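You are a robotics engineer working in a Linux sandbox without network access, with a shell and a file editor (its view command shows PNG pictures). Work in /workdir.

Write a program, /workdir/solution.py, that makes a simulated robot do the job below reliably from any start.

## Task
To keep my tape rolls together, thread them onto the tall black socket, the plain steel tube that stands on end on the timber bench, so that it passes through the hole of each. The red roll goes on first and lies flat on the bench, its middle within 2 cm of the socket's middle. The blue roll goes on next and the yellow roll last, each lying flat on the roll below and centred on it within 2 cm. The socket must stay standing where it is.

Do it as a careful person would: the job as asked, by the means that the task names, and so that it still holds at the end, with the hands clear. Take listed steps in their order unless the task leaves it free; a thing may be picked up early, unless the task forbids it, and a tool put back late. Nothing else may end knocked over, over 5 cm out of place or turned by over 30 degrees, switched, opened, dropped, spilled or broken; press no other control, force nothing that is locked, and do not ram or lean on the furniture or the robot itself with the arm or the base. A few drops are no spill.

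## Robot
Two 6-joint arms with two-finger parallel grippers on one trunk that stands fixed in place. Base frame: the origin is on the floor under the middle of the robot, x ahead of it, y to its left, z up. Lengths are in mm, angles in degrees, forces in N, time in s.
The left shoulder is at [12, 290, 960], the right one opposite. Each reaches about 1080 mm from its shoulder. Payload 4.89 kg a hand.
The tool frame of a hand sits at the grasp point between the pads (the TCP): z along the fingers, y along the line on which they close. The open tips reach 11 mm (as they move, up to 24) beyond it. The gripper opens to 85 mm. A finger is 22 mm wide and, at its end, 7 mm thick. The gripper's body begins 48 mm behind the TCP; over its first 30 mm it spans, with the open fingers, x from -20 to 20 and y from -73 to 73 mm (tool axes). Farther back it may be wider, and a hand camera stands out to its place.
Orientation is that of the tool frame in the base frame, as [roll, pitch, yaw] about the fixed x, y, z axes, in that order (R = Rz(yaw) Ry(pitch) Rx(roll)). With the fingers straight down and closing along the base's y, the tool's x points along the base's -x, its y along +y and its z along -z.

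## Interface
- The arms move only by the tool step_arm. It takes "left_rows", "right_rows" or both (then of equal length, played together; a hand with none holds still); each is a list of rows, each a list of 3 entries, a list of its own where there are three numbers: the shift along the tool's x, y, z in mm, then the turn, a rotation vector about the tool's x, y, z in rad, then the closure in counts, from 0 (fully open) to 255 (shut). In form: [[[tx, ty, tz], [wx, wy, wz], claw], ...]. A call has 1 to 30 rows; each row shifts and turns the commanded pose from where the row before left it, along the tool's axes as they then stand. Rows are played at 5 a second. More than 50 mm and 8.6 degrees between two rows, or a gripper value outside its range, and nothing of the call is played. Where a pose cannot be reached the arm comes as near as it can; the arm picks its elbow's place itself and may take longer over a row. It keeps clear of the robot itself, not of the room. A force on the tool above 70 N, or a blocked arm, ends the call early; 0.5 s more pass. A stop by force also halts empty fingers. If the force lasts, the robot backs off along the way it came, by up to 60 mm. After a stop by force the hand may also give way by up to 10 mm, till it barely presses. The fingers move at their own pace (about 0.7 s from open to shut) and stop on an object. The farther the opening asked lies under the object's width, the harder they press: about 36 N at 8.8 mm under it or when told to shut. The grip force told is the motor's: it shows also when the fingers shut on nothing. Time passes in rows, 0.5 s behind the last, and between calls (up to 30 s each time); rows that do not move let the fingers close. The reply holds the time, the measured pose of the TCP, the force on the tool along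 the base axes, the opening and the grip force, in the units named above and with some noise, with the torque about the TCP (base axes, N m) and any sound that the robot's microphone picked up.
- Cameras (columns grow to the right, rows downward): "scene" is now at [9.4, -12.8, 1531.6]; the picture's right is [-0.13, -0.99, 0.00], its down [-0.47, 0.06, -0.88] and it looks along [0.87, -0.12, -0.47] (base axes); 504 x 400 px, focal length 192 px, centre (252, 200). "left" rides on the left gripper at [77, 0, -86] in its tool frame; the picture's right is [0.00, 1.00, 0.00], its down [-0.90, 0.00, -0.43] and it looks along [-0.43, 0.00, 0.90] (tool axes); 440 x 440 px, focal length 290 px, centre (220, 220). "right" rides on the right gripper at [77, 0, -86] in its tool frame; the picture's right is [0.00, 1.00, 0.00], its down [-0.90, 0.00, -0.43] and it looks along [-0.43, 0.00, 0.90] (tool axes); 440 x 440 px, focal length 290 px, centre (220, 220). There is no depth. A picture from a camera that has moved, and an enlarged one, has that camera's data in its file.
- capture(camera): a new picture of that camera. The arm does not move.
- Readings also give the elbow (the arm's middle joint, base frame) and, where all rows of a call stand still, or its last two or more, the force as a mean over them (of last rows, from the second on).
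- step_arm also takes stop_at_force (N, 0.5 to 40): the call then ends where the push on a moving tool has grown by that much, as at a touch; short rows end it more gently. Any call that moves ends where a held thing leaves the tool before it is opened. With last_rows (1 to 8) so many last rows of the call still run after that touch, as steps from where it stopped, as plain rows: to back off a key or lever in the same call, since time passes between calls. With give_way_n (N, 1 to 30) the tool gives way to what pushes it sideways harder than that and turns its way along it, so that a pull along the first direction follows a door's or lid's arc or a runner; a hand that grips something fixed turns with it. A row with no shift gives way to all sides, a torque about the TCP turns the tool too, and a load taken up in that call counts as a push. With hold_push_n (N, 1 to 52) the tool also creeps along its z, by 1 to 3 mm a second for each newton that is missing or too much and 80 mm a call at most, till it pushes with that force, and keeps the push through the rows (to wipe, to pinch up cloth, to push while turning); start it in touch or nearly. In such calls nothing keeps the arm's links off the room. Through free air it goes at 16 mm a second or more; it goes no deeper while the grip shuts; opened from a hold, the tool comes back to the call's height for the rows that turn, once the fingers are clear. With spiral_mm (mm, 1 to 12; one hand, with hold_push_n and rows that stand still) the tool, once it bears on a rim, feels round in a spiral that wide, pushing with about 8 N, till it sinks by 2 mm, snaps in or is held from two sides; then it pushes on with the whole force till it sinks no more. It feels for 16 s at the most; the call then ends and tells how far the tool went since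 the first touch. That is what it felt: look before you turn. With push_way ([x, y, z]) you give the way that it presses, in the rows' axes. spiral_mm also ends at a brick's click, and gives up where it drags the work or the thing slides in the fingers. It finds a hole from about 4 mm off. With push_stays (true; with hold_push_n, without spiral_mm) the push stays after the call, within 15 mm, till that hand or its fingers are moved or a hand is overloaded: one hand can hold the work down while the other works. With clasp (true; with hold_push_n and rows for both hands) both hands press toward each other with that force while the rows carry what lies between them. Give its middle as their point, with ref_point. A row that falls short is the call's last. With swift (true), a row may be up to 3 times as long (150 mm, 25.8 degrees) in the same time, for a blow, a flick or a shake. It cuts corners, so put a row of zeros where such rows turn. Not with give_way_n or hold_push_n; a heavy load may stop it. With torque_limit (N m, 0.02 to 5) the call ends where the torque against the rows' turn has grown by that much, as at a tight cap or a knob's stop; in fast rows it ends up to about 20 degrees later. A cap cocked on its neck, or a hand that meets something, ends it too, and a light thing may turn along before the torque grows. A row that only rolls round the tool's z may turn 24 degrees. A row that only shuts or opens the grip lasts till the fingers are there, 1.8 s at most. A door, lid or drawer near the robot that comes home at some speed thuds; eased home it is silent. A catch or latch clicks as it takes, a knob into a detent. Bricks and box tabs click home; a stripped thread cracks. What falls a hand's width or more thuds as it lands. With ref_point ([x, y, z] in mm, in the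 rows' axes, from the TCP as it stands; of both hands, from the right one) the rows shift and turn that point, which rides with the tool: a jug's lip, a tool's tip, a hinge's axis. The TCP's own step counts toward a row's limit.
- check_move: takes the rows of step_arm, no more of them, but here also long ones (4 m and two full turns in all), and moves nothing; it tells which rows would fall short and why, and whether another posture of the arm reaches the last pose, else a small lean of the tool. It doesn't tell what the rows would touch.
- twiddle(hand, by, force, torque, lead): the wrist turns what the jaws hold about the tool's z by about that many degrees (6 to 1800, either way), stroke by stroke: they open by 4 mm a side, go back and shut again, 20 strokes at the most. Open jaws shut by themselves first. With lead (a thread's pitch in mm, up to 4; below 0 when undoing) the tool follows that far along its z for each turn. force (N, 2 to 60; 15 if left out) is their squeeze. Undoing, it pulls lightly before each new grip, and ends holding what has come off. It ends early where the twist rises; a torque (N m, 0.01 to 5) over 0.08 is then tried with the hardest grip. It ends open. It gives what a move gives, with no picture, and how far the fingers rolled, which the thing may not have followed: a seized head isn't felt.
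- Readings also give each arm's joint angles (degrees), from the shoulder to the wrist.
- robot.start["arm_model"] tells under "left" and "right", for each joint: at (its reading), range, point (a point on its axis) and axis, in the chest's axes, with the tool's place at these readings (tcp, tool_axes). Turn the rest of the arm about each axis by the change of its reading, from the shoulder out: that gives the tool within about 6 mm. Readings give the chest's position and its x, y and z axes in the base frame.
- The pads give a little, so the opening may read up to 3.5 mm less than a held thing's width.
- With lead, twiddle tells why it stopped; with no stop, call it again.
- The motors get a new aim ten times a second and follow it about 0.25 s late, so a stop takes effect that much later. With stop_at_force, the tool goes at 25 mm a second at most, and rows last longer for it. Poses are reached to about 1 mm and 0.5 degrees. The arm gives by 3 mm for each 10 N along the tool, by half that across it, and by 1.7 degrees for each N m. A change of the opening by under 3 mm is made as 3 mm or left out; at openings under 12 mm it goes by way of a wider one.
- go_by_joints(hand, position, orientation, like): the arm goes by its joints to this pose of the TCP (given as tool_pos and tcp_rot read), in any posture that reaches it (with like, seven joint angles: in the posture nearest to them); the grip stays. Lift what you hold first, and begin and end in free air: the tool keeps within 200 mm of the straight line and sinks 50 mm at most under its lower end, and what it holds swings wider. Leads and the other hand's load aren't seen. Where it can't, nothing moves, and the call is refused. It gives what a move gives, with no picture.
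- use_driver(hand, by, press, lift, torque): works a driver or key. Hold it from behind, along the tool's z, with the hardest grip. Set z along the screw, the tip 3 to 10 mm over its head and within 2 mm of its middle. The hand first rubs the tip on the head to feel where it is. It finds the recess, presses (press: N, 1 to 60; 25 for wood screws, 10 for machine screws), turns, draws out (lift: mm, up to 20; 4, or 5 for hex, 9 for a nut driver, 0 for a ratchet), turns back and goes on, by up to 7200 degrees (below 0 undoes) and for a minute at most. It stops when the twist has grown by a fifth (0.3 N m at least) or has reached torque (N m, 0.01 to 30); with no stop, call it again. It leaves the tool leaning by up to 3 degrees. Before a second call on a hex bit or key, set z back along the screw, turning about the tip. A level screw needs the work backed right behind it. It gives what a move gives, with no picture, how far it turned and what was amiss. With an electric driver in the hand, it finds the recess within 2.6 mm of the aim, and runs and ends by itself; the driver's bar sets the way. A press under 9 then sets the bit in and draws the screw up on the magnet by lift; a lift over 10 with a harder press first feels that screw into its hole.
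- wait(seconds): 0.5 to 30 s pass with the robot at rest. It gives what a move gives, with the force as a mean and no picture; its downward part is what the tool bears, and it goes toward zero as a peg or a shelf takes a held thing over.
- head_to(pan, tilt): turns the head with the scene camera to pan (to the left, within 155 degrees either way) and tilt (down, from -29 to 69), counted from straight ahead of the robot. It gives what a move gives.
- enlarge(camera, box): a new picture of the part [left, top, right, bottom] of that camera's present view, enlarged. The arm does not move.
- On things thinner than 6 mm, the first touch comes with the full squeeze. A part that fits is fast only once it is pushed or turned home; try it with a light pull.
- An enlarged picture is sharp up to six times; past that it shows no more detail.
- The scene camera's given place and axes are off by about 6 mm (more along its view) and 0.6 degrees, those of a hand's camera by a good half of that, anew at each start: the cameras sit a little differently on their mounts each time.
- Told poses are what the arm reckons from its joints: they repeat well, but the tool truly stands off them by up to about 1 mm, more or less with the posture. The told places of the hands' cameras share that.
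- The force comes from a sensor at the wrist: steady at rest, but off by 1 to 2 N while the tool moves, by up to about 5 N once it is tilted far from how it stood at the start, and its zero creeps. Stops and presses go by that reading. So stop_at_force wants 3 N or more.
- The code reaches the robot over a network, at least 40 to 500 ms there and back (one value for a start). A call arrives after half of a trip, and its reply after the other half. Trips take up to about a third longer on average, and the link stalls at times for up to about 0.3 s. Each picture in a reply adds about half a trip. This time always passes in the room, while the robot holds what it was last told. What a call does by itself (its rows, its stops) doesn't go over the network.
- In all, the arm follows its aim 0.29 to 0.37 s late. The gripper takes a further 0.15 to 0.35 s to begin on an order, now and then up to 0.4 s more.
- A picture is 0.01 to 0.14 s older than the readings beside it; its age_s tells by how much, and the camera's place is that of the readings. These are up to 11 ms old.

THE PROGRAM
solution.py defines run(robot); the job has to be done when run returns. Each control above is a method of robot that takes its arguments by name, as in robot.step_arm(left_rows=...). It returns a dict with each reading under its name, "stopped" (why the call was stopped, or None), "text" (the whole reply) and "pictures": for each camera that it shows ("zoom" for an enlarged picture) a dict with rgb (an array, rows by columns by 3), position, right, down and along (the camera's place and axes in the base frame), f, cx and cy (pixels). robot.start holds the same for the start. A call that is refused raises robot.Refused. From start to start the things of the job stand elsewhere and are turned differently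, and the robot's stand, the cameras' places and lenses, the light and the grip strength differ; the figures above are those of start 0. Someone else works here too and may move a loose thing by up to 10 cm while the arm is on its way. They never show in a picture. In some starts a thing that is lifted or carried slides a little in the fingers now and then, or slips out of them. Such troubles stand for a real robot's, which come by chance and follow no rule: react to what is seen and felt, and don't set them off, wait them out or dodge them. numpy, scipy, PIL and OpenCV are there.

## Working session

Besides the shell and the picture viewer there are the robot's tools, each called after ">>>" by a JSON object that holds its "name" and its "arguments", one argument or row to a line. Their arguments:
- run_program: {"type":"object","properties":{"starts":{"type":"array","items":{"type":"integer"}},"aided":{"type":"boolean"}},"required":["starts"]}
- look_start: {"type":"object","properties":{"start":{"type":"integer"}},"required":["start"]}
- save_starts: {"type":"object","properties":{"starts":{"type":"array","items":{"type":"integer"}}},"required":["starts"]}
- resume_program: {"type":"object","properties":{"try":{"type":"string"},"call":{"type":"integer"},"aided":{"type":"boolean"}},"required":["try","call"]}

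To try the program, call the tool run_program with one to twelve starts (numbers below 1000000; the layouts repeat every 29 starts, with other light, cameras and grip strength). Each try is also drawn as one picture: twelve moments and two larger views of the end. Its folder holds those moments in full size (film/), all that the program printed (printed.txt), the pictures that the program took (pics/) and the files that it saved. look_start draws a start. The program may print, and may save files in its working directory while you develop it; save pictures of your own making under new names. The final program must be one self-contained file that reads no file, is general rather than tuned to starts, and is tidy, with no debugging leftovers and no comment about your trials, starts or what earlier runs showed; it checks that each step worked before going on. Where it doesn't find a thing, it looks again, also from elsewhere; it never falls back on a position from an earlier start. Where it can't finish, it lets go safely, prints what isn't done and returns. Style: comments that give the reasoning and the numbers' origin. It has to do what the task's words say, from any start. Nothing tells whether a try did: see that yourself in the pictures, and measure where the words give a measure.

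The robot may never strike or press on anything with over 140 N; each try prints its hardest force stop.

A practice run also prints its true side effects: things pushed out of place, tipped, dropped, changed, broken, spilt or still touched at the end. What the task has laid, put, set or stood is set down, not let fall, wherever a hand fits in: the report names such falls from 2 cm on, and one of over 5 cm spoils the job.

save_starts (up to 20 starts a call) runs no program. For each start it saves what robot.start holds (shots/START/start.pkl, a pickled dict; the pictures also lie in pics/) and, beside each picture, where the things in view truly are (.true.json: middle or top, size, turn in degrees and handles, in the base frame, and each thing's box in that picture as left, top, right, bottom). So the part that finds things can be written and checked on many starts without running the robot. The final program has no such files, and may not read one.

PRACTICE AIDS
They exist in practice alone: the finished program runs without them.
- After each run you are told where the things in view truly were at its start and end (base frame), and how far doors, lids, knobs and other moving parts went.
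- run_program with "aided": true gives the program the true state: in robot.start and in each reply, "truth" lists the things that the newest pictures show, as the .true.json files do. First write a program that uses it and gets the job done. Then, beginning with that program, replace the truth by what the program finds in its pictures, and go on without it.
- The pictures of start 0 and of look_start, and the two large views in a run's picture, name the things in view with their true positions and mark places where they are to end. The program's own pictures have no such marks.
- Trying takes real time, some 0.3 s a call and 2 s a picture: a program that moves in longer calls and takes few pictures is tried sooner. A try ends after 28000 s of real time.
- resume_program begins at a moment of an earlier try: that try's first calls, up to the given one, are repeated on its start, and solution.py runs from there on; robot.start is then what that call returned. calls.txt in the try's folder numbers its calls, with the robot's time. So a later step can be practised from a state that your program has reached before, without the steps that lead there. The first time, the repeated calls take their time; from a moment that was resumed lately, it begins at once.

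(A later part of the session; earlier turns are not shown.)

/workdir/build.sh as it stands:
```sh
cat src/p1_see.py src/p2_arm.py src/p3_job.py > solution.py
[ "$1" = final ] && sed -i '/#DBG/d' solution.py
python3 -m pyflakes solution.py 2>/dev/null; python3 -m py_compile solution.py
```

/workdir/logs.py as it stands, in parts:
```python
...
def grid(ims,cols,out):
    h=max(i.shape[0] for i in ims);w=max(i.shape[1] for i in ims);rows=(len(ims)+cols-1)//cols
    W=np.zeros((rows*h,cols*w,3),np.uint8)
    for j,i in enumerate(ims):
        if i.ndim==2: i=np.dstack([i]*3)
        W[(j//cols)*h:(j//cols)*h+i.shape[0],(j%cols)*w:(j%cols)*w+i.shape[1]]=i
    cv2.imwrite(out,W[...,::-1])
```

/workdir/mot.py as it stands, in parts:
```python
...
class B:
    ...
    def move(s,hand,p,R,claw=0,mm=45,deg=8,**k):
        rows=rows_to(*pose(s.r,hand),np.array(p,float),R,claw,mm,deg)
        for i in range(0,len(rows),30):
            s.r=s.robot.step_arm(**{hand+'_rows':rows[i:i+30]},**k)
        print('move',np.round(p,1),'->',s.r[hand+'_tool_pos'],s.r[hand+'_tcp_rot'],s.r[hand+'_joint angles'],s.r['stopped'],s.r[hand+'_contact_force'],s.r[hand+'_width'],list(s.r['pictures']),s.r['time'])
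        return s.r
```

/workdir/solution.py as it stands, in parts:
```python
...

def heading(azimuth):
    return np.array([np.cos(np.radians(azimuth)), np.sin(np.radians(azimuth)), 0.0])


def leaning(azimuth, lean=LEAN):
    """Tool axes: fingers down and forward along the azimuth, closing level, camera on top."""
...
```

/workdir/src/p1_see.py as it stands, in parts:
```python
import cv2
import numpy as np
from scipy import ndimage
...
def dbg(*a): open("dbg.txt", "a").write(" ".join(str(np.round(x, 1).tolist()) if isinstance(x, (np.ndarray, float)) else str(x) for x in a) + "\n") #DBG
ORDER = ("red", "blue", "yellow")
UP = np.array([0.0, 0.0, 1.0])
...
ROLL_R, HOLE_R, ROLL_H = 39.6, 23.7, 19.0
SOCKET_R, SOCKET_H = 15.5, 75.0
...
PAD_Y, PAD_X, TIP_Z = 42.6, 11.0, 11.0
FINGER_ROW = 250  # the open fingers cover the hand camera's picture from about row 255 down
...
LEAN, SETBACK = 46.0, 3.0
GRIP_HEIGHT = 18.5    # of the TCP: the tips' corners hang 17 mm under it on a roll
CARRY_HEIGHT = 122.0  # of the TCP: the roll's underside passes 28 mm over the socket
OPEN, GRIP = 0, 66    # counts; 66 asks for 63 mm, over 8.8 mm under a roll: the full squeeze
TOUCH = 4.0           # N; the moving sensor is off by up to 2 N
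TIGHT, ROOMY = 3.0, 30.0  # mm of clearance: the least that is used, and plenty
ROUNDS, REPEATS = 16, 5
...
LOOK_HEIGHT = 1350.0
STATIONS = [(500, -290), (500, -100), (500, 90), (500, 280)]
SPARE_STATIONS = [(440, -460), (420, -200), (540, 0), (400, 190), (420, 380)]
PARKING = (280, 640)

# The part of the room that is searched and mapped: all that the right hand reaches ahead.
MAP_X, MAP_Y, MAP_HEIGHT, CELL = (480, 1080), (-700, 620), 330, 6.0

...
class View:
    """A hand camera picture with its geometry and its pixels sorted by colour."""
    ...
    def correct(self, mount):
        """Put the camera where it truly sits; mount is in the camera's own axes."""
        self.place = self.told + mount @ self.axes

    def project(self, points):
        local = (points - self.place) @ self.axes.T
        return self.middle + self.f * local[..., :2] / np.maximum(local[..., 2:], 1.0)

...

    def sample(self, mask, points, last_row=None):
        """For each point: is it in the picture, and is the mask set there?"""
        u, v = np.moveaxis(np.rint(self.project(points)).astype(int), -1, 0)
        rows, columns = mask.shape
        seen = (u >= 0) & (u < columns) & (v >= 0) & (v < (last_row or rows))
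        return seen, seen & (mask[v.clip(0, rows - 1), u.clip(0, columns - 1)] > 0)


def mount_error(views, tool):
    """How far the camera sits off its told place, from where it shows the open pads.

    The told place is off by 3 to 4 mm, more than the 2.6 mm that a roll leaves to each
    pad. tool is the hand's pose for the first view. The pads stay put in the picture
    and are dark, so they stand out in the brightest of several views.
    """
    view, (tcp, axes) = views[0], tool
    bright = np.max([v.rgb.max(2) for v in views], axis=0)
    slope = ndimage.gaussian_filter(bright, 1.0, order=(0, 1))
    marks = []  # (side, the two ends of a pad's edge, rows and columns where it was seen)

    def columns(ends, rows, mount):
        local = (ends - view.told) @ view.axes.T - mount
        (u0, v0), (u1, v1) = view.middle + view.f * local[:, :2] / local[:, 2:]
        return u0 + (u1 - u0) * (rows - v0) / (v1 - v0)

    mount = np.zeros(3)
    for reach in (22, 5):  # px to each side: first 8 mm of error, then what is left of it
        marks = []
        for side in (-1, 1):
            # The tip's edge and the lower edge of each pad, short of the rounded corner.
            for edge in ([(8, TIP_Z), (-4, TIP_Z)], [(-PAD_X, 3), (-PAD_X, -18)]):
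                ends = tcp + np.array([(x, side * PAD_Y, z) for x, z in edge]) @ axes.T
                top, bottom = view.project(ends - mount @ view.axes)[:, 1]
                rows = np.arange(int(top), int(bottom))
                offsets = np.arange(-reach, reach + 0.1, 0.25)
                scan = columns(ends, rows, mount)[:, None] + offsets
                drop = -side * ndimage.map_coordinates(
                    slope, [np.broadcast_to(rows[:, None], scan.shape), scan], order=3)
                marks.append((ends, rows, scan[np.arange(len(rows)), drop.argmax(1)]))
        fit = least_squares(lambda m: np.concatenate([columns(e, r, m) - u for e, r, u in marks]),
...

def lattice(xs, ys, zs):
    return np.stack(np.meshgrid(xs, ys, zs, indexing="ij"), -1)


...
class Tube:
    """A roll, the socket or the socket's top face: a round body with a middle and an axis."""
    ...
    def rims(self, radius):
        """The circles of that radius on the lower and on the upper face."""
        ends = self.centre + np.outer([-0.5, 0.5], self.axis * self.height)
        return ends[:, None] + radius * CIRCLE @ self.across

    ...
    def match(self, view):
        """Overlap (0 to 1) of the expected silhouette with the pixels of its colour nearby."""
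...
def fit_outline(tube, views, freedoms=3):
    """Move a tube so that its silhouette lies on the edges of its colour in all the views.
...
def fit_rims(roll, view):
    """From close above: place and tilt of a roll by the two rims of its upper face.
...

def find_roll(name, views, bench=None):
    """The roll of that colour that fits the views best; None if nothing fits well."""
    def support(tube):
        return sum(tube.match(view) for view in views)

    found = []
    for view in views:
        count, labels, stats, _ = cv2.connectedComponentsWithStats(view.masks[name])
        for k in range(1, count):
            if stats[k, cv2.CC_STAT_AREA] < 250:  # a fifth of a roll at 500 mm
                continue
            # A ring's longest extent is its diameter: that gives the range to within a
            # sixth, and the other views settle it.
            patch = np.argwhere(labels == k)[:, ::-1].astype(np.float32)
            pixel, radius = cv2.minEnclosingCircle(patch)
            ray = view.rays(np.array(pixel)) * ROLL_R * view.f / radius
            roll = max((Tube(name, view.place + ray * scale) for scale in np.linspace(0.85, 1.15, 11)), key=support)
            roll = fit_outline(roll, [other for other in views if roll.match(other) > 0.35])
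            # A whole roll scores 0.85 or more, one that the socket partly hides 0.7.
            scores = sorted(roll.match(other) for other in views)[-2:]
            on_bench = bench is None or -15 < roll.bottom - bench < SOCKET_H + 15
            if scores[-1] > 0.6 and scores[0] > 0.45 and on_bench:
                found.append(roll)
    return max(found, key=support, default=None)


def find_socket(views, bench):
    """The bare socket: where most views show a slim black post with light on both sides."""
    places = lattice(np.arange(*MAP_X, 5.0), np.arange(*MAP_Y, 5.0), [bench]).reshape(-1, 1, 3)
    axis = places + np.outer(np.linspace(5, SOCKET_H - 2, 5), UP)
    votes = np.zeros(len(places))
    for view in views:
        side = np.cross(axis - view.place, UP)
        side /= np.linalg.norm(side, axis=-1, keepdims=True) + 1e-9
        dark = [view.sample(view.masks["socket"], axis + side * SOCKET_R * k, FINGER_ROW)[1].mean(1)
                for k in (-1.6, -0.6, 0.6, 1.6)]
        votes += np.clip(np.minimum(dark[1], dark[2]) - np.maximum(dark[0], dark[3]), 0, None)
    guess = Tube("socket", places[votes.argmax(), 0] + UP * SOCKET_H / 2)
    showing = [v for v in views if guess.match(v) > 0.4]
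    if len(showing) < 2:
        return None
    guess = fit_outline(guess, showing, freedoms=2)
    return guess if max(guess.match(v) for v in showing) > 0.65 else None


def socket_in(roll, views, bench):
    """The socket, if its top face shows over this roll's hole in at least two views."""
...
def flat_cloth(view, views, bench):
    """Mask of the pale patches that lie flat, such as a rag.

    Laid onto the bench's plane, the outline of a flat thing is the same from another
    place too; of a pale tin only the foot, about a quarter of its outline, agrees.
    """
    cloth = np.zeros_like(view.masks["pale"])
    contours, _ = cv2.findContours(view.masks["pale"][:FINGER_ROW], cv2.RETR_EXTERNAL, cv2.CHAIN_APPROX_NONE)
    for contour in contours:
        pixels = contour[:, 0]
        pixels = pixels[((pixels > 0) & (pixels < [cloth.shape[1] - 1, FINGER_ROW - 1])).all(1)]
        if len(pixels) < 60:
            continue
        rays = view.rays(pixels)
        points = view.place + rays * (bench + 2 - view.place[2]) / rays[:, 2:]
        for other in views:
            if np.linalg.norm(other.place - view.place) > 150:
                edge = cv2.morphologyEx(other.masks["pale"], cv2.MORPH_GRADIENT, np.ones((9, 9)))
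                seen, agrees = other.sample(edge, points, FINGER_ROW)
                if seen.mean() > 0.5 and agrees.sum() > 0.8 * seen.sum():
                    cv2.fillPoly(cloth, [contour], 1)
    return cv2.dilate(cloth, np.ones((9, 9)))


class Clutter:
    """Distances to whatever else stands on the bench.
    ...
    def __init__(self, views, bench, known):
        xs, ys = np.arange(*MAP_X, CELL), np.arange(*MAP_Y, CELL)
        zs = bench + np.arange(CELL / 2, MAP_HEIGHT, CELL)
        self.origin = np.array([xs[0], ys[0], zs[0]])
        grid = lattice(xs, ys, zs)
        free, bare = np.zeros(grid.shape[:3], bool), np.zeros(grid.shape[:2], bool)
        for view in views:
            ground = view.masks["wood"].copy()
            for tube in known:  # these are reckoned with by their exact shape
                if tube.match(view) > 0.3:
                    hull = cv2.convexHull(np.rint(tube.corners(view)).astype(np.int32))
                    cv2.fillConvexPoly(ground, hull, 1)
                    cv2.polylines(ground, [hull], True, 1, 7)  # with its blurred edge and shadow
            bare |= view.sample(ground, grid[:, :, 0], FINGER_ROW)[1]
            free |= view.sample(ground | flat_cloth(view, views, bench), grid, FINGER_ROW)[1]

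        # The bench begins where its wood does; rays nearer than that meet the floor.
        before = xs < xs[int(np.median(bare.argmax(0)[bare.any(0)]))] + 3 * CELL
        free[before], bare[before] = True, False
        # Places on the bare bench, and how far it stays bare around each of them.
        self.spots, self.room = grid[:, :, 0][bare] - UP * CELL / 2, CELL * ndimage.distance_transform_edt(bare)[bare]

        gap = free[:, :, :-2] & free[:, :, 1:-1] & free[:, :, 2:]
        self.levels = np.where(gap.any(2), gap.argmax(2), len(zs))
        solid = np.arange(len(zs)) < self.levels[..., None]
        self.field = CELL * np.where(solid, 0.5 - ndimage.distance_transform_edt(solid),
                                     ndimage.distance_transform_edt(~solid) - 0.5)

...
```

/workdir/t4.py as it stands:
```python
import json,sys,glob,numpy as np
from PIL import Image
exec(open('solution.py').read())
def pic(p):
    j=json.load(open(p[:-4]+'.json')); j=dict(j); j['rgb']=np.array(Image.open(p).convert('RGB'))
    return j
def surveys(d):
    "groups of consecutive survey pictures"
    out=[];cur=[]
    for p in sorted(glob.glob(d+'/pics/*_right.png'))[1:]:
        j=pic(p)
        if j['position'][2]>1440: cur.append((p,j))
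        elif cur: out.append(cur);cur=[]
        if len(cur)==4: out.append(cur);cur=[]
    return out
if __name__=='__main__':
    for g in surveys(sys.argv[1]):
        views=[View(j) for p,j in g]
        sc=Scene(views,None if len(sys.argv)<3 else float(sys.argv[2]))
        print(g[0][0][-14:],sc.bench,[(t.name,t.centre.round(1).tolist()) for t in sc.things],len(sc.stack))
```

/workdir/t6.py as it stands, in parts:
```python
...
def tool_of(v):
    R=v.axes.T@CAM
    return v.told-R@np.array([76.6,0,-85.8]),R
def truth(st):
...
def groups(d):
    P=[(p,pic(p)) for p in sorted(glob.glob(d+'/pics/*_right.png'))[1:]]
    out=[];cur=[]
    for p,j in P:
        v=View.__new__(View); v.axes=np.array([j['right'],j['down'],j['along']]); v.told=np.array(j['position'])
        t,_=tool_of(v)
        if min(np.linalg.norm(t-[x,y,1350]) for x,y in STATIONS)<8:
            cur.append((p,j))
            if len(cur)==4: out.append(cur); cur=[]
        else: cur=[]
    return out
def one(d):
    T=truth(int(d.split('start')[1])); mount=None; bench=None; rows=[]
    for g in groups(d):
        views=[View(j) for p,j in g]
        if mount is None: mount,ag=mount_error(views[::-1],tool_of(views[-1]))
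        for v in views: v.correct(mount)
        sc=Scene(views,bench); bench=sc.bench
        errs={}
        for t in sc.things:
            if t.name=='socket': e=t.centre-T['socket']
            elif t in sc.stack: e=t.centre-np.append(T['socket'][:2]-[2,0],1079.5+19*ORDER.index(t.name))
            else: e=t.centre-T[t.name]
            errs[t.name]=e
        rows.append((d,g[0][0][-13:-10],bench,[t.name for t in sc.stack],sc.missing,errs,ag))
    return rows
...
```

```bash
cd /workdir && cp -r src src_v1 && cat > src/p2_arm.py <<'EOF'


# ---------------------------------------------------------------- the arms

def turn(vector):
    return cv2.Rodrigues(np.asarray(vector, float))[0]


def turn_between(first, second):
    """Rotation vector from one set of axes to another, in the first one's axes."""
    return Rotation.from_matrix(first.T @ second).as_rotvec()


def leaning(azimuth):
    """Tool axes: fingers down and forward along the azimuth, closing level, camera on top."""
    sine, cosine = np.sin(np.radians(LEAN)), np.cos(np.radians(LEAN))
    x, z = heading(azimuth) * cosine + UP * sine, heading(azimuth) * sine - UP * cosine
    return np.column_stack([x, np.cross(z, x), z])


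# Points on the open hand's skin in tool axes. The data sheet gives the tips and the body;
# in between, the fingers widen as the hand camera shows them (z, outer y, half width).
FINGER = ((11, 50, 11), (0, 50, 11), (-3, 60, 11), (-14, 60, 11), (-26, 66, 14), (-37, 73, 14))
SKIN = np.vstack([lattice([-x, x], [-y, -PAD_Y, PAD_Y, y], [z]).reshape(-1, 3) for z, y, x in FINGER]
                 + [lattice([-20, 20], np.linspace(-73, 73, 13), [-48, -63, -78]).reshape(-1, 3)])


class Pose(NamedTuple):
    """A pose of the TCP with the joint angles that reach it."""
    tcp: np.ndarray
    axes: np.ndarray
    joints: np.ndarray

    @property
    def side(self):
        """With the camera on top, the last joint stands near one of its two ends, so the
        hand points outward (-1) or inward (+1) of the arm's plane, never straight on."""
        return np.sign(self.joints[5])


class Model:
    """Kinematics and shape of an arm. The two are mirror images with like readings."""

    MOVING = [0, 1, 3, 4, 5, 6]  # the third of the seven readings belongs to no joint

    def __init__(self, start, name):
        model = start["arm_model"][name]
        chest, origin = np.array(start["chest axes"]).T, np.array(start["chest position"])
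        self.rest, self.range, points, axes = (
            np.array(model[key])[self.MOVING] for key in ("at", "range", "point", "axis"))
        self.points, self.axes = points @ chest.T + origin, axes @ chest.T
        self.axes /= np.linalg.norm(self.axes, axis=1, keepdims=True)
        self.tcp = chest @ model["tcp"] + origin
        self.tool = Rotation.from_matrix(chest @ np.array(model["tool_axes"]).T).as_matrix()

    def forward(self, joints):
        """The TCP, the tool axes, and a point on each joint's axis with its direction."""
        rotation, shift, points, axes = np.eye(3), np.zeros(3), [], []
        for point, axis, angle in zip(self.points, self.axes, np.radians(joints - self.rest)):
            points.append(rotation @ point + shift)
            axes.append(rotation @ axis)
            rotation = rotation @ turn(axis * angle)
            shift = points[-1] - rotation @ point
        return rotation @ self.tcp + shift, rotation @ self.tool, np.array(points), np.array(axes)

    def solve(self, tcp, axes):
        """The elbow-up Pose for this TCP, or None where a joint would be near its end."""
        joints = np.array([20.0, 30, 90, 160, 90, -180])  # hand leaning forward over the bench
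        for _ in range(40):
            at, tool, points, directions = self.forward(joints)
            miss = np.r_[tcp - at, 300 * tool @ turn_between(tool, axes)]  # 1 rad counts as 300 mm
            if np.linalg.norm(miss) < 0.3:
                joints[5] = (joints[5] + 180) % 360 - 180
                spare = np.minimum(joints - self.range[:, 0], self.range[:, 1] - joints)
                # A stretched elbow and a flat wrist are singular: keep off both.
                usable = spare.min() > 5 and spare[2] > 12 and 25 < joints[4] < 155
                return Pose(tcp, axes, joints) if usable else None
            slope = np.vstack([np.cross(directions, at - points).T, 300 * directions.T])
            step = np.degrees(np.linalg.solve(slope.T @ slope + 25 * np.eye(6), slope.T @ miss))
            joints += step * min(1, 20 / abs(step).max())
        return None

    def at_height(self, pose, height):
        """The Pose straight above or under this one, if the wrist keeps its side."""
        other = self.solve(np.append(pose.tcp[:2], height), pose.axes)
        return other if other and other.side == pose.side else None

    def shape(self, joints, skin):
        """Middles and radii of balls that cover the hand, the wrist and the forearm."""
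        tcp, tool, (_, _, elbow, first, second, _), _ = self.forward(joints)
        third = tcp - 242 * tool[:, 2]  # where the last two axes cross
        balls = [tcp + skin @ tool.T, [tcp + tool @ [77, 0, -96]]]
        # The housings are 44 mm in radius in the head camera and end 74 mm past a crossing.
        for start, end in ((tcp - 105 * tool[:, 2], third), (third, second), (second, first), (elbow, first)):
            length = np.linalg.norm(end - start)
            balls.append(np.linspace(start, end + 30 * (end - start) / length, int(length / 25) + 3))
        balls = np.vstack(balls)
        radii = np.full(len(balls), 44.0)
        radii[:len(skin)], radii[len(skin)] = 0.0, 28.0  # the skin's points; the camera's case
        return balls, radii


class Trouble(Exception):
    """A step did not work; the job is taken up again from a fresh look."""


@contextmanager
def attempt():
    """Report a Trouble and go on."""
    try:
        yield
    except Trouble as trouble:
        print(trouble)


class Hand:
    """One arm with its gripper and its camera."""

    def __init__(self, robot, name):
        self.robot, self.name, self.state = robot, name, robot.start
        self.model = Model(robot.start, name)
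        self.inward = 1 if name == "right" else -1  # along y
        self.claw, self.mount = OPEN, None
        self.holding = self.grasp = None  # the held roll's name, and its middle in tool axes

    @property
    def pose(self):
        tcp, angles, joints = (np.array(self.state[f"{self.name}_{key}"])
                               for key in ("tool_pos", "tcp_rot", "joint angles"))
        return Pose(tcp, Rotation.from_euler("xyz", angles, degrees=True).as_matrix(), joints[Model.MOVING])

    @property
    def roll_between_pads(self):
        # A roll reads 79 to 80 mm across; empty jaws go on to the 63 mm that GRIP asks.
        return 71 < self.state[f"{self.name}_width"] < 83

    @property
    def load(self):
        """The held roll, as it sat in the fingers when it was last seen."""
        return Tube(self.holding, self.pose.tcp + self.pose.axes @ self.grasp)

    def carries(self, roll):
        self.holding, self.grasp = roll.name, (roll.centre - self.pose.tcp) @ self.pose.axes

    def shape(self, joints):
        skin = SKIN
        if self.holding:
            rim = Tube(self.holding, np.zeros(3)).rims(ROLL_R)[0, ::4]
            skin = np.vstack([skin, self.grasp + rim @ leaning(0)])
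        return self.model.shape(joints, skin)

    def station(self, x, y, side=-1):
        """A Pose at the height for looks, turned as little from straight ahead as may be."""
        for azimuth in sorted(range(-88, 89, 4), key=abs):
            pose = self.model.solve(np.array([x, y * self.inward, LOOK_HEIGHT]), leaning(azimuth))
            if pose and pose.side == side:
                return pose
        raise Trouble("the arm cannot reach a place for a look")

    def play(self, poses, guard=None):
        """Go through (tcp, axes) poses, one a row. True if a touch ended a guarded move."""
        tcp, axes, rows = self.pose.tcp, self.pose.axes, []
        for next_tcp, next_axes in poses:
            rows.append([((next_tcp - tcp) @ axes).tolist(), turn_between(axes, next_axes).tolist(), self.claw])
            tcp, axes = next_tcp, next_axes
        # The arm follows 0.3 s late: two still rows let it settle for a picture.
        rows += [[[0, 0, 0], [0, 0, 0], self.claw]] * 2
        options = {"stop_at_force": guard} if guard else {}
        for first in range(0, len(rows), 30):
            try:
                self.state = self.robot.step_arm(**{f"{self.name}_rows": rows[first:first + 30]}, **options)
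            except self.robot.Refused as refusal:
                raise Trouble(f"a move was refused: {refusal}") from None
            stopped = self.state["stopped"]
            if self.holding and (not self.roll_between_pads or "left the tool" in (stopped or "")):
                dbg("slip", stopped, self.state[f"{self.name}_width"], self.pose.tcp) #DBG
                lost, self.holding = self.holding, None
                raise Trouble(f"the {lost} roll slipped out of the fingers")
            if stopped and guard:
                return True
            if stopped:
                raise Trouble(f"the arm was stopped: {stopped}")
        if np.linalg.norm(self.pose.tcp - tcp) > 5:
            raise Trouble("the arm fell short of its aim")
        return False

    def line(self, tcp, step=30.0, guard=None):
        """Move straight without turning, by at most step mm a row."""
        now = self.pose
        count = int(np.linalg.norm(tcp - now.tcp) / step) + 1
        return self.play([(p, now.axes) for p in np.linspace(now.tcp, tcp, count + 1)[1:]], guard)

    def feel(self, tcp):
        """Move straight at 25 mm a second until something is touched. True if it is."""
        return self.line(tcp, step=5, guard=TOUCH)

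    def swing(self, route):
        """Go through Poses evenly in the joints, which keeps each joint within its range."""
        step = 30 if self.holding else 42  # mm a row, and 7 degrees; the limits are 50 and 8.6
        poses = []
        for last, goal in pairwise([self.pose, *route]):
            fine = [self.model.forward(q)[:2] for q in np.linspace(last.joints, goal.joints, 21)]
            shift = max(np.linalg.norm(b[0] - a[0]) for a, b in pairwise(fine))
            angle = max(np.linalg.norm(turn_between(a[1], b[1])) for a, b in pairwise(fine))
            count = int(20 * max(shift / step, np.degrees(angle) / 7)) + 1
            poses += [self.model.forward(q)[:2] for q in np.linspace(last.joints, goal.joints, count + 1)[1:]]
        self.play(poses)

    def jaws(self, claw):
        self.claw, self.holding = claw, None
        self.play([self.pose[:2]] * 3)  # they may start 0.75 s late

    def look(self):
        view = View(self.robot.capture(camera=self.name)["pictures"][self.name])
        if self.mount is not None:
            view.correct(self.mount)
        return view
EOF
cat > src/p3_job.py <<'EOF'


# ---------------------------------------------------------------- the bench as last seen

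class Scene:
    """What a set of views shows: the socket, the rolls on it, the loose ones, the clutter."""

    def __init__(self, views, bench):
        self.bench, self.socket, self.stack = bench, None, []
        self.loose = {name: roll for name in ORDER if (roll := find_roll(name, views, bench))}
        for roll in sorted(self.loose.values(), key=lambda r: r.bottom):
            if socket := socket_in(roll, views, bench):
                self.socket = socket
                self.stack = self.rolls_under(roll, views) + [roll]
        self.socket = self.socket or find_socket(views, bench)
        for roll in self.stack:
            self.loose.pop(roll.name, None)
        self.clutter = Clutter(views, bench, self.things)

    def seat(self, level):
        """The middle of a roll that lies on the socket with so many under it."""
        return np.append(self.socket.centre[:2], self.bench + (level + 0.5) * ROLL_H)

    def rolls_under(self, top, views):
        """The rolls under the top one, which show only as bands of colour."""
        rolls = []
        for level in range(round((top.bottom - self.bench) / ROLL_H)):
            middle = self.seat(level)
            share = {name: 0.0 for name in ORDER if name != top.name}
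            for view in views:
                facing = np.degrees(np.arctan2(*(view.place - middle)[1::-1]))
                band = middle + ROLL_R * np.array([heading(facing + a) for a in range(-50, 51, 10)])
                for name in share:
                    share[name] += view.sample(view.masks[name], band)[1].mean()
            name = max(share, key=share.get)
            if share[name] > 0.5:  # half a band in all the views together
                rolls.append(Tube(name, middle))
        return rolls

    @property
    def things(self):
        return [*self.loose.values(), *self.stack, *([self.socket] if self.socket else [])]

    @property
    def missing(self):
        seen = [thing.name for thing in self.things]
        return [name for name in ("socket", *ORDER) if name not in seen]

    def distance(self, points, but=()):
        gaps = [thing.distance(points) for thing in self.things if thing not in but]
        return np.min([self.clutter.distance(points), *gaps], axis=0)


# ---------------------------------------------------------------- the job

class Hold(NamedTuple):
    """How a hand can hold a roll at some place: its clearance, its Pose, the Pose above."""
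    gap: float
    low: Pose
    high: Pose


class Job:
    def __init__(self, robot):
        self.hands = [Hand(robot, "right"), Hand(robot, "left")]
        self.hand = self.hands[0]  # one hand works at a time; the other is parked
        self.scene = self.bench = None

    # ---- planning

    def clearance(self, hand, joints, but=()):
        """The least gap between an arm, with what it carries, and the things on the bench."""
        balls, radii = hand.shape(joints)
        return (self.scene.distance(balls, but) - radii).min()

    def holds(self, middle, but=()):
        """The roomiest Hold on a roll at this place for each way: a hand and a wrist's side."""
        best, worth = {}, {}
        for hand, azimuth in product(self.hands, range(-90, 91, 5)):
            tcp = middle - SETBACK * heading(azimuth) + UP * (GRIP_HEIGHT - ROLL_H / 2)
            low = hand.model.solve(tcp, leaning(azimuth))
            high = low and hand.model.at_height(low, self.bench + CARRY_HEIGHT)
            if not high:
                continue
            way, gap = (hand, low.side), self.clearance(hand, low.joints, but)
            # Beyond ROOMY more room is worth nothing; then a nearly straight wrist reaches best.
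            value = min(gap, ROOMY) - 0.05 * abs(abs(low.joints[5]) - 162)
            if gap >= TIGHT and value > worth.get(way, -np.inf):
                worth[way], best[way] = value, Hold(gap, low, high)
        return best

    def best_way(self, *ends):
        """The way with the most room at all of these ends; None if no way serves them all."""
        def worth(way):
            # Changing hands or turning the wrist over pays only where room is short.
            gap = min(ROOMY / 2, *(end[way].gap for end in ends))
            return gap - 5 * (way[0] is not self.hand) - 0.1 * way[1]

        return max((way for way in ends[0] if all(way in end for end in ends)), key=worth, default=None)

    def travel(self, goal):
        """Go to a Pose: directly if that is clear, else by the lowest clear way over things."""
        hand, now = self.hand, self.hand.pose
        if self.scene is None:  # so far only at the height at which the hands start
            return hand.swing([goal])
        enough = min(ROOMY, self.clearance(hand, now.joints), self.clearance(hand, goal.joints)) - 5
        best, best_gap = None, -np.inf
        for level in np.arange(min(now.tcp[2], goal.tcp[2]), LOOK_HEIGHT + 41, 40):
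            route = [hand.model.at_height(p, level) for p in (now, goal) if level > p.tcp[2] + 1] + [goal]
            if not all(route):
                continue
            gap = min(self.clearance(hand, joints) for a, b in pairwise([now, *route]) for joints in
                      np.linspace(a.joints, b.joints, int(abs(a.joints - b.joints).max() / 2) + 3))
            if gap > best_gap:
                best, best_gap = route, gap
            if gap >= enough:
                break
        dbg("   travel", goal.tcp.round(), hand.name, len(best or []), float(best_gap), round(enough)) #DBG
        if best_gap < min(0, enough):
            raise Trouble("there is no clear way for the arm")
        hand.swing(best)

    def turn_wrist(self, side):
        """The last joint goes the long way round, high up and before the bench."""
        hand = self.hand
        if hand.pose.side != side:
            if self.scene:
                self.travel(hand.station(*STATIONS[1], side=-side))
                hand.swing([hand.station(*STATIONS[1], side=side)])

    def take_up(self, hand, side):
        """Get this hand ready, with its wrist on this side."""
        if hand is not self.hand:
            self.turn_wrist(-1)
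            self.travel(self.hand.station(*STATIONS[0]))
            self.hand.swing([self.hand.station(*PARKING)])
            self.hand = hand
            hand.swing([hand.station(*STATIONS[0])])
            if hand.mount is None:
                self.look_from(STATIONS)
        self.turn_wrist(side)

    # ---- looking

    def look_from(self, stations):
        """Views from these places; a hand's first ones also show how its camera sits."""
        hand, views = self.hand, []
        for x, y in stations[::-1] if hand.pose.tcp[1] * hand.inward > 0 else stations:
            self.travel(hand.station(x, y))
            views.append(hand.look())
        if hand.mount is None:
            mount, agreement = mount_error(views, hand.pose)
            dbg("   mount", hand.name, mount, float(100 * agreement)) #DBG
            if agreement < 0.7:
                raise Trouble("the fingers don't show clearly in the hand camera")
            hand.mount = mount
            for view in views:
                view.correct(mount)
        return views

    def survey(self):
        """Look along the bench; if something isn't seen, from further places too."""
        self.turn_wrist(-1)
        views = []
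        for stations in (STATIONS, SPARE_STATIONS):
            views += self.look_from(stations)
            self.bench = self.bench or bench_height(views)
            if self.bench:
                self.scene = Scene(views, self.bench)
                dbg("   scene", self.bench, [(t.name, t.centre.round(1).tolist()) for t in self.scene.things], len(self.scene.stack)) #DBG
                if not self.scene.missing:
                    return
        raise Trouble("not found: " + ", ".join(self.scene.missing if self.scene else ORDER))

    def roll_below(self, expected, within):
        """The roll in a new picture from above, if it is within so many mm of its place."""
        view = self.hand.look()
        roll = find_roll(expected.name, [view], self.bench, CARRY_HEIGHT)
        roll = roll and fit_rims(roll, view)
        if roll: dbg("   see", roll.name, roll.centre.round(1), round(roll.tilt, 1), round(roll.match(view), 2)) #DBG
        if not roll or np.linalg.norm(roll.centre - expected.centre) > within or roll.match(view) < 0.7:
            raise Trouble(f"the {expected.name} roll is not where it was")
        return roll, view

    # ---- handling

    def pick(self, roll, hold):
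        """Take the roll across its outside, checking its place twice on the way down."""
        hand, offset = self.hand, hold.low.tcp - roll.centre
        self.travel(hold.high)
        # A survey is right to 5 mm; a roll farther off has been moved and needs a new plan.
        seen, _ = self.roll_below(roll, within=12)
        if hand.feel(seen.centre + offset + UP * 35):  # the tips 17 mm over the roll
            raise Trouble(f"something is in the way over the {roll.name} roll")
        seen, _ = self.roll_below(seen, within=8)
        aim = seen.centre + offset
        hand.line(np.append(aim[:2], hand.pose.tcp[2] - 8))
        if hand.feel(aim):
            if hand.pose.tcp[2] > aim[2] + 7:
                raise Trouble(f"a finger came down on something at the {roll.name} roll")
            hand.line(hand.pose.tcp + UP * 3)  # the tips are on the bench, and grow as they shut
        hand.jaws(GRIP)
        dbg("   grip", hand.state[hand.name + "_width"], hand.state[hand.name + "_grip_force"], hand.pose.tcp) #DBG
        if not hand.roll_between_pads:
            raise Trouble(f"the fingers missed the {roll.name} roll")
        hand.carries(self.roll_below(Tube(roll.name, hand.pose.tcp - offset), within=7)[0])
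        del self.scene.loose[roll.name]
        self.rise()

    def rise(self):
        """Straight up to the height for carrying, at 75 mm a second."""
        tcp = self.hand.pose.tcp
        if self.bench and tcp[2] < self.bench + CARRY_HEIGHT - 5:
            self.hand.line(np.append(tcp[:2], self.bench + CARRY_HEIGHT), step=15)

    def set_down(self, floor):
        """Lower the held roll until it bears at the height floor, then let go and rise."""
        hand = self.hand
        for _ in range(3):
            touched = hand.feel(hand.pose.tcp - UP * (hand.load.bottom - floor + 6))
            # The roll may have slid in the fingers, so its height is taken from a picture.
            roll = fit_outline(hand.load, [hand.look()])
            dbg("   down", touched, hand.pose.tcp, round(roll.bottom - floor, 1)) #DBG
            if touched and roll.bottom < floor + 8:
                hand.jaws(OPEN)
                self.rise()
                return roll
            if touched:
                hand.line(hand.pose.tcp + UP * 3)
        raise Trouble(f"the {hand.holding} roll does not come down")

    def thread(self, hold):
        """Bring the held roll's hole over the socket by sight, and lower it along it."""
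        hand, scene = self.hand, self.scene
        self.travel(hold.high)
        top = Tube("socket top", scene.socket.centre + UP * SOCKET_H / 2)
        for _ in range(4):
            # One picture shows both, so the camera's and the arm's errors cancel.
            roll, view = self.roll_below(hand.load, within=15)
            hand.carries(roll)
            top = fit_outline(top, [view], freedoms=2)
            dbg("   top", top.centre.round(1), round(top.match(view), 2)) #DBG
            if top.match(view) < 0.6:
                raise Trouble("the socket is not where it was")
            if roll.tilt > 10:  # at 10 degrees the hole has narrowed by 4 mm
                raise Trouble(f"the {roll.name} roll hangs askew in the fingers")
            # Staying 1.5 mm short gives the palm that much more room behind the socket.
            forward = np.cross(UP, hand.pose.axes[:, 1])
            miss = (top.centre - roll.centre - 1.5 * forward) * [1, 1, 0]
            if np.linalg.norm(miss) < 1.5:
                scene.stack.append(self.set_down(self.bench + len(scene.stack) * ROLL_H))
                return
            hand.line(hand.pose.tcp + miss)
        raise Trouble("the hole does not come over the socket")

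    def set_aside(self, onward=None):
        """Put the held roll on a roomy patch of bare bench nearby.

        With onward, the Holds at its goal, only where one of those ways can take it again.
        """
        hand, scene = self.hand, self.scene
        spots = scene.clutter.spots + UP * ROLL_H / 2
        room = scene.distance(spots)
        # 130 mm around the middle leave room for the open hand beside its neighbours.
        worth = np.minimum(room, 130) - 0.15 * np.linalg.norm(spots - hand.pose.tcp, axis=1)
        for k in np.argsort(-worth)[:40]:
            holds = self.holds(spots[k]) if room[k] > ROLL_R + 10 else {}
            here = holds.get((hand, hand.pose.side))
            if here and (onward is None or self.best_way(holds, onward)):
                dbg("   aside", spots[k], float(room[k]), float(here.gap)) #DBG
                self.travel(here.high)
                roll = self.set_down(self.bench)
                scene.loose[roll.name] = roll
                return
        raise Trouble("there is no free place to put the roll down")

    def advance(self):
        """Thread the next roll, or else shift the roll that keeps this from being done."""
        scene = self.scene
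        roll, seat = scene.loose[ORDER[len(scene.stack)]], scene.seat(len(scene.stack))
        but = [roll, scene.socket, *scene.stack]
        picks = self.holds(roll.centre, [roll])
        places = self.holds(seat, but) if scene.distance(seat[None], but)[0] > ROLL_R + TIGHT else {}
        dbg("   plan", roll.name, [{h.name[0] + str(int(s)): (round(v[0]), round(v[1].joints[5])) for (h, s), v in w.items()} for w in (picks, places)]) #DBG
        # Hand and wrist stay as they are while a roll is held, so one way has to serve both ends.
        if way := self.best_way(picks, places):
            self.take_up(*way)
            self.pick(roll, picks[way])
            return self.thread(places[way])
        if picks and places:
            way = self.best_way(picks)
            self.take_up(*way)
            self.pick(roll, picks[way])
            return self.set_aside(onward=places)
        for other in scene.loose.values():
            helps = other is not roll and (self.holds(seat, [*but, other]) if picks else self.holds(roll.centre, [roll, other]))
            grips = helps and self.holds(other.centre, [other])
            if grips:
                way = self.best_way(grips)
                self.take_up(*way)
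                self.pick(other, grips[way])
                return self.set_aside()
        raise Trouble(f"no hand has room for the {roll.name} roll")

    def free_hand(self):
        """After a Trouble: put down what is held, open, and rise."""
        hand = self.hand
        with attempt():
            if hand.holding:
                self.rise()
                self.set_aside()
        with attempt():
            if hand.holding:  # as a last resort, straight down until it bears on something
                hand.feel(hand.pose.tcp - UP * (hand.load.bottom - self.bench + 6))
        with attempt():
            hand.jaws(OPEN)
            self.rise()

    def work(self):
        """Thread roll after roll, each after a fresh look. Gives the rolls seen in place."""
        idle, done, troubles = self.hands[1], (), []
        with attempt():
            idle.swing([idle.station(*PARKING)])
        for _ in range(ROUNDS):
            try:
                self.survey()
                stack = tuple(roll.name for roll in self.scene.stack)
                if stack != ORDER[:len(stack)]:
                    raise Trouble("the rolls on the socket are out of order: " + ", ".join(stack))
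                done = stack
                if done == ORDER:
                    break
                self.advance()
            except Trouble as trouble:
                print(trouble)
                dbg("TROUBLE", trouble, self.hand.state["time"], self.hand.pose.tcp) #DBG
                self.free_hand()
                troubles.append(str(trouble))
                if troubles[-REPEATS:] == [str(trouble)] * REPEATS:
                    break
        with attempt():
            self.turn_wrist(-1)
            self.travel(self.hand.station(*STATIONS[0]))
        return done


def run(robot):
    done = Job(robot).work()
    if done == ORDER:
        print("Done: the red, blue and yellow rolls lie on the socket in that order.")
    else:
        print("Not done: these rolls were not seen on the socket: " + ", ".join(ORDER[len(done):]))
EOF
python3 - <<'EOF'
p='/workdir/src/p1_see.py'; s=open(p).read()
s=s.replace('''import cv2
import numpy as np''','''from contextlib import contextmanager
from itertools import pairwise, product
from typing import NamedTuple

import cv2
import numpy as np''')
s=s.replace('PARKING = (280, 640)','PARKING = (380, -700)')
s=s.replace('(-700, 620), 330','(-700, 700), 330')
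s=s.replace('''    def sample(self, mask, points, last_row=None):
        """For each point: is it in the picture, and is the mask set there?"""
        u, v = np.moveaxis(np.rint(self.project(points)).astype(int), -1, 0)
        rows, columns = mask.shape
        seen = (u >= 0) & (u < columns) & (v >= 0) & (v < (last_row or rows))
''','''    def sample(self, mask, points):
        """For each point: is it in the picture above the fingers, and is the mask set there?"""
        u, v = np.moveaxis(np.rint(self.project(points)).astype(int), -1, 0)
        rows, columns = mask.shape
        seen = (u >= 0) & (u < columns) & (v >= 0) & (v < FINGER_ROW)
''')
s=s.replace(', FINGER_ROW)[1]',')[1]').replace('other.sample(edge, points, FINGER_ROW)','other.sample(edge, points)')
s=s.replace('def mount_error(views, tool):','def mount_error(views, pose):').replace("tool is the hand's pose for the first view","pose is the hand's for the last view").replace('view, (tcp, axes) = views[0], tool','view = views[-1]')
s=s.replace('ends = tcp + np.array([(x, side * PAD_Y, z) for x, z in edge]) @ axes.T','ends = pose.tcp + np.array([(x, side * PAD_Y, z) for x, z in edge]) @ pose.axes.T')
s=s.replace('''def lattice(xs, ys, zs):''','''def heading(azimuth):
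    return np.array([np.cos(np.radians(azimuth)), np.sin(np.radians(azimuth)), 0.0])


def lattice(xs, ys, zs):''')
s=s.replace('def find_roll(name, views, bench=None):','def find_roll(name, views, bench=None, up_to=SOCKET_H):')
s=s.replace('''on_bench = bench is None or -15 < roll.bottom - bench < SOCKET_H + 15
            if scores[-1] > 0.6 and scores[0] > 0.45 and on_bench:''','''height = 0 if bench is None else roll.bottom - bench
            if scores[-1] > 0.6 and scores[0] > 0.45 and -20 < height < up_to:''')
s=s.replace('''def find_socket(views, bench):''','''def bench_height(views):
    """The height at which most of the rolls lie; None if no roll is seen."""
    bottoms = [roll.bottom for name in ORDER if (roll := find_roll(name, views))]
    return float(np.median(bottoms)) if bottoms else None


def find_socket(views, bench):''')
old=s[s.index('        # Places on the bare bench, and how far'):s.index('        gap = free[:, :, :-2]')]
new='''        # Places 30 mm apart where a whole roll would lie on bare wood.
        roomy = CELL * ndimage.distance_transform_edt(bare) > ROLL_R + 10
        self.spots = grid[::5, ::5, 0][roomy[::5, ::5]] - UP * CELL / 2

'''
s=s.replace(old,new)
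open(p,'w').write(s)
EOF
sh build.sh; python3 - <<'EOF'
import pickle,numpy as np
exec(open('/workdir/solution.py').read())
class R: pass
for st in (0,28):
    r=R(); r.start=pickle.load(open(f'/workdir/shots/{st}/start.pkl','rb')); j=Job(r)
    for h in j.hands:
        print(h.name,h.pose.tcp,h.pose.joints)
        for x,y in [PARKING]+STATIONS+(SPARE_STATIONS if st==0 else []):
            p=h.station(x,y); print('  ',p.tcp,round(np.degrees(np.arctan2(p.axes[1,2],p.axes[0,2]))),p.joints.round(),h.model.forward(p.joints)[2][2:].round().tolist())
EOF
```

```text
right [ 346.9 -173.5 1356.2] [19.9 -9.6 65.6 55.9 90.  19.9]
   [ 380. -700. 1350.] -68 [ -53.  -28.  101.  119.  100. -170.] [[-53.0, -256.0, 1335.0], [171.0, -557.0, 1447.0], [273.0, -482.0, 1447.0], [342.0, -605.0, 1449.0]]
   [ 500. -290. 1350.] -12 [   7.  -23.   99.  120.  103. -167.] [[-104.0, -432.0, 1352.0], [273.0, -388.0, 1448.0], [259.0, -262.0, 1448.0], [400.0, -269.0, 1449.0]]
   [ 500. -100. 1350.] 0 [  32.   -9.   88.  121.  112. -157.] [[-0.0, -449.0, 1380.0], [328.0, -247.0, 1452.0], [262.0, -139.0, 1452.0], [398.0, -100.0, 1449.0]]
   [ 500.   90. 1350.] 0 [  49.   13.   64.  111.  123. -141.] [[117.0, -344.0, 1374.0], [367.0, -56.0, 1462.0], [272.0, 27.0, 1462.0], [398.0, 90.0, 1449.0]]
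   [ 500.  280. 1350.] 8 [  58.   43.   18.   95.  123. -141.] [[208.0, -172.0, 1272.0], [391.0, 118.0, 1463.0], [283.0, 185.0, 1462.0], [399.0, 266.0, 1449.0]]
   [ 440. -460. 1350.] -36 [ -18.  -33.  103.  115.  103. -167.] [[-159.0, -341.0, 1316.0], [192.0, -456.0, 1448.0], [231.0, -335.0, 1448.0], [357.0, -400.0, 1449.0]]
   [ 420. -200. 1350.] 0 [  22.  -27.  101.  117.  106. -164.] [[-122.0, -486.0, 1338.0], [227.0, -345.0, 1449.0], [179.0, -227.0, 1449.0], [318.0, -200.0, 1449.0]]
   [ 540.    0. 1350.] 0 [  39.    5.   74.  118.  117. -151.] [[86.0, -390.0, 1383.0], [385.0, -148.0, 1455.0], [305.0, -49.0, 1455.0], [438.0, -0.0, 1449.0]]
   [ 400.  190. 1350.] 0 [  63.   21.   51.   98.  130. -127.] [[125.0, -280.0, 1356.0], [297.0, 51.0, 1475.0], [184.0, 110.0, 1475.0], [298.0, 190.0, 1449.0]]
   [ 420.  380. 1350.] 36 [  62.   46.   14.  103.  108. -161.] [[197.0, -147.0, 1256.0], [357.0, 153.0, 1450.0], [245.0, 213.0, 1450.0], [337.0, 320.0, 1449.0]]
left [ 348.4  171.  1301. ] [ 20.2 -13.2  77.7  64.4  90.   20.2]
   [ 380.  700. 1350.] 68 [ -53.  -28.  101.  119.  100. -170.] [[-53.0, 256.0, 1335.0], [171.0, 557.0, 1447.0], [273.0, 482.0, 1447.0], [342.0, 605.0, 1449.0]]
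   [ 500.  290. 1350.] 12 [   7.  -23.   99.  120.  103. -167.] [[-104.0, 432.0, 1352.0], [273.0, 388.0, 1448.0], [259.0, 262.0, 1448.0], [400.0, 269.0, 1449.0]]
   [ 500.  100. 1350.] 0 [  31.   -9.   88.  121.  112. -157.] [[-0.0, 449.0, 1380.0], [328.0, 247.0, 1452.0], [262.0, 139.0, 1452.0], [398.0, 100.0, 1448.0]]
   [ 500.  -90. 1350.] 0 [  49.   13.   64.  111.  123. -141.] [[117.0, 344.0, 1374.0], [367.0, 56.0, 1462.0], [272.0, -27.0, 1462.0], [398.0, -90.0, 1448.0]]
   [ 500. -280. 1350.] -8 [  58.   43.   18.   95.  123. -141.] [[208.0, 172.0, 1272.0], [391.0, -118.0, 1462.0], [283.0, -185.0, 1462.0], [399.0, -266.0, 1449.0]]
   [ 440.  460. 1350.] 36 [ -18.  -33.  103.  115.  103. -167.] [[-159.0, 340.0, 1316.0], [192.0, 456.0, 1448.0], [231.0, 335.0, 1448.0], [357.0, 400.0, 1449.0]]
   [ 420.  200. 1350.] 0 [  22.  -27.  101.  117.  106. -164.] [[-122.0, 486.0, 1338.0], [227.0, 345.0, 1449.0], [179.0, 227.0, 1449.0], [318.0, 200.0, 1449.0]]
   [ 540.    0. 1350.] 0 [  39.    5.   74.  118.  117. -151.] [[86.0, 390.0, 1383.0], [385.0, 148.0, 1455.0], [305.0, 49.0, 1455.0], [438.0, 0.0, 1449.0]]
   [ 400. -190. 1350.] 0 [  63.   21.   51.   98.  130. -127.] [[125.0, 280.0, 1356.0], [297.0, -51.0, 1475.0], [184.0, -110.0, 1475.0], [298.0, -190.0, 1449.0]]
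   [ 420. -380. 1350.] -36 [  62.   46.   15.  103.  108. -161.] [[197.0, 148.0, 1256.0], [357.0, -153.0, 1450.0], [245.0, -213.0, 1450.0], [337.0, -320.0, 1449.0]]
right [ 365.4 -130.  1338.7] [25.  -5.4 65.1 59.8 90.  25. ]
   [ 380. -700. 1350.] -68 [ -53.  -28.  101.  118.  101. -170.] [[-54.0, -256.0, 1335.0], [171.0, -557.0, 1447.0], [273.0, -482.0, 1447.0], [342.0, -605.0, 1449.0]]
   [ 500. -290. 1350.] -12 [   7.  -23.   99.  120.  103. -167.] [[-104.0, -432.0, 1352.0], [273.0, -388.0, 1448.0], [259.0, -262.0, 1448.0], [400.0, -269.0, 1449.0]]
   [ 500. -100. 1350.] 0 [  32.   -9.   88.  121.  112. -157.] [[-0.0, -449.0, 1380.0], [328.0, -247.0, 1452.0], [262.0, -139.0, 1452.0], [398.0, -100.0, 1449.0]]
   [ 500.   90. 1350.] 0 [  49.   13.   64.  111.  123. -141.] [[117.0, -344.0, 1374.0], [367.0, -56.0, 1462.0], [271.0, 28.0, 1462.0], [398.0, 90.0, 1449.0]]
   [ 500.  280. 1350.] 8 [  58.   43.   18.   95.  123. -141.] [[208.0, -172.0, 1271.0], [391.0, 118.0, 1462.0], [283.0, 185.0, 1462.0], [399.0, 266.0, 1449.0]]
left [ 337.3  653.5 1300.5] [-61.8 -15.6  79.3  63.5  90.  -61.7]
   [ 380.  700. 1350.] 68 [ -53.  -28.  101.  118.  100. -170.] [[-53.0, 256.0, 1335.0], [171.0, 557.0, 1447.0], [273.0, 482.0, 1447.0], [342.0, 605.0, 1449.0]]
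   [ 500.  290. 1350.] 12 [   7.  -23.   99.  120.  103. -167.] [[-104.0, 432.0, 1352.0], [273.0, 388.0, 1448.0], [259.0, 262.0, 1448.0], [400.0, 269.0, 1449.0]]
   [ 500.  100. 1350.] 0 [  31.   -9.   88.  121.  112. -157.] [[-0.0, 449.0, 1380.0], [328.0, 247.0, 1452.0], [262.0, 139.0, 1452.0], [398.0, 100.0, 1449.0]]
   [ 500.  -90. 1350.] 0 [  49.   13.   64.  111.  123. -141.] [[117.0, 344.0, 1374.0], [367.0, 56.0, 1462.0], [272.0, -28.0, 1462.0], [398.0, -90.0, 1449.0]]
   [ 500. -280. 1350.] -8 [  58.   43.   18.   95.  123. -141.] [[208.0, 172.0, 1272.0], [391.0, -118.0, 1463.0], [283.0, -185.0, 1463.0], [399.0, -266.0, 1449.0]]
```

```bash
cd /workdir && python3 - <<'EOF'
p='src/p3_job.py'; s=open(p).read()
s=s.replace('''        if hand.pose.side != side:
            if self.scene:
                self.travel(hand.station(*STATIONS[1], side=-side))
                hand.swing([hand.station(*STATIONS[1], side=side)])
''','''        if self.scene and hand.pose.side != side:
            self.travel(hand.station(*STATIONS[1], side=-side))
            hand.swing([hand.station(*STATIONS[1], side=side)])
''')
open(p,'w').write(s)
p='t6.py'; s=open(p).read()
s=s.replace("    return v.told-R@np.array([76.6,0,-85.8]),R","    return Pose(v.told-R@np.array([76.6,0,-85.8]),R,None)").replace("t,_=tool_of(v)","t=tool_of(v).tcp").replace("mount_error(views[::-1],","mount_error(views,").replace("sc=Scene(views,bench); bench=sc.bench","bench=bench or bench_height(views); sc=Scene(views,bench)")
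open(p,'w').write(s)
EOF
sh build.sh
cat > t5.py <<'EOF'
import copy,collections
from t6 import *
class R: pass
def load(d):
    st=int(d.split('start')[1])
    r=R(); r.start=pickle.load(open(f'shots/{st%29}/start.pkl','rb'))
    job=Job(r); views=[View(j) for p,j in groups(d)[0]]
    m,_=mount_error(views,tool_of(views[-1]))
    for v in views: v.correct(m)
    job.bench=bench_height(views); job.scene=Scene(views,job.bench)
    return job
def trial(d):
    job=load(d); base=job.scene; rng=np.random.default_rng(1); res=[]
    edge=base.clutter.spots[:,0].min()-68
    for it in range(15):
        sc=copy.copy(base); sc.loose=dict(base.loose); stage=it%3
        sc.stack=[Tube(n,sc.seat(k)) for k,n in enumerate(ORDER[:stage])]
        for n in ORDER[:stage]: del sc.loose[n]
        name=ORDER[stage]; old=sc.loose[name]; p=old.centre
        if it>=3:
          for _ in range(100):
            p=old.centre+heading(rng.uniform(0,360))*rng.uniform(60,100)
            if p[0]>edge+45 and sc.distance(p[None],[old])[0]>ROLL_R+8: break
        sc.loose[name]=Tube(name,p); job.scene=sc
        log=[]
        job.take_up=lambda h,s:log.append(h.name[0]+str(int(s)))
        job.pick=lambda r,h:log.append(r.name+'%d'%h.gap)
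        job.thread=lambda h:log.append('thread%d'%h.gap)
        job.set_aside=lambda onward=None:log.append('aside')
        try: job.advance()
        except Trouble as t: log=['none']
        res.append((d,name,it<3,log,p.round().tolist()))
    return res
if __name__=='__main__':
    with Pool() as P: out=sum(P.map(trial,sorted(glob.glob('runs/00[789]_*')+glob.glob('runs/010_*'))),[])
    for nominal in (True,False):
        print(collections.Counter((r[1],r[3][0],r[3][-1][:4]) for r in out if r[2]==nominal))
    for r in out:
        if r[3][-1][:4]!='thre' or (r[2] and r[3][0]!='r-1'): print(r)
EOF
time OMP_NUM_THREADS=1 python3 t5.py; rm -f dbg.txt
```

```text
Counter({('yellow', 'r-1', 'thre'): 28, ('blue', 'r-1', 'thre'): 27, ('red', 'r-1', 'thre'): 23, ('red', 'r1', 'thre'): 5, ('blue', 'r1', 'thre'): 1})
Counter({('blue', 'r-1', 'thre'): 110, ('yellow', 'r-1', 'thre'): 110, ('red', 'r-1', 'thre'): 62, ('red', 'r1', 'thre'): 26, ('red', 'none', 'none'): 12, ('red', 'l-1', 'thre'): 8, ('red', 'r1', 'asid'): 3, ('yellow', 'r1', 'thre'): 2, ('blue', 'none', 'none'): 1, ('blue', 'r1', 'thre'): 1, ('red', 'l1', 'thre'): 1})
('runs/007_start6', 'red', False, ['none'], [749.0, 319.0, 1079.0])
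('runs/008_start22', 'red', True, ['r1', 'red31', 'thread23'], [712.0, 217.0, 1079.0])
('runs/008_start22', 'red', False, ['none'], [772.0, 294.0, 1079.0])
('runs/008_start27', 'red', True, ['r1', 'red32', 'thread15'], [740.0, 270.0, 1081.0])
('runs/008_start27', 'blue', False, ['none'], [828.0, -2.0, 1081.0])
('runs/008_start27', 'red', False, ['none'], [761.0, 338.0, 1081.0])
('runs/008_start28', 'red', True, ['r1', 'red12', 'thread32'], [769.0, 260.0, 1083.0])
('runs/008_start28', 'red', False, ['none'], [829.0, 337.0, 1083.0])
('runs/008_start28', 'red', False, ['none'], [820.0, 317.0, 1083.0])
('runs/008_start28', 'red', False, ['none'], [822.0, 344.0, 1083.0])
('runs/009_start10', 'red', False, ['none'], [768.0, 275.0, 1078.0])
('runs/009_start12', 'red', True, ['r1', 'red34', 'thread36'], [744.0, 161.0, 1080.0])
('runs/009_start14', 'blue', True, ['r1', 'blue10', 'thread27'], [817.0, -69.0, 1079.0])
('runs/009_start2', 'red', True, ['r1', 'red35', 'thread25'], [716.0, 151.0, 1079.0])
('runs/009_start32', 'red', False, ['r1', 'red26', 'aside'], [744.0, 192.0, 1080.0])
('runs/009_start32', 'red', False, ['r1', 'red32', 'aside'], [704.0, 183.0, 1080.0])
('runs/009_start32', 'red', False, ['r1', 'red17', 'aside'], [736.0, 199.0, 1080.0])
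('runs/009_start4', 'red', False, ['none'], [849.0, 257.0, 1081.0])
('runs/010_start15', 'red', False, ['none'], [782.0, 273.0, 1080.0])
('runs/010_start16', 'red', False, ['none'], [735.0, 310.0, 1079.0])
('runs/010_start25', 'red', False, ['none'], [787.0, 266.0, 1079.0])
('runs/010_start26', 'red', False, ['none'], [745.0, 322.0, 1079.0])
real	2m11.375s
user	3m50.178s
sys	0m2.348s
```

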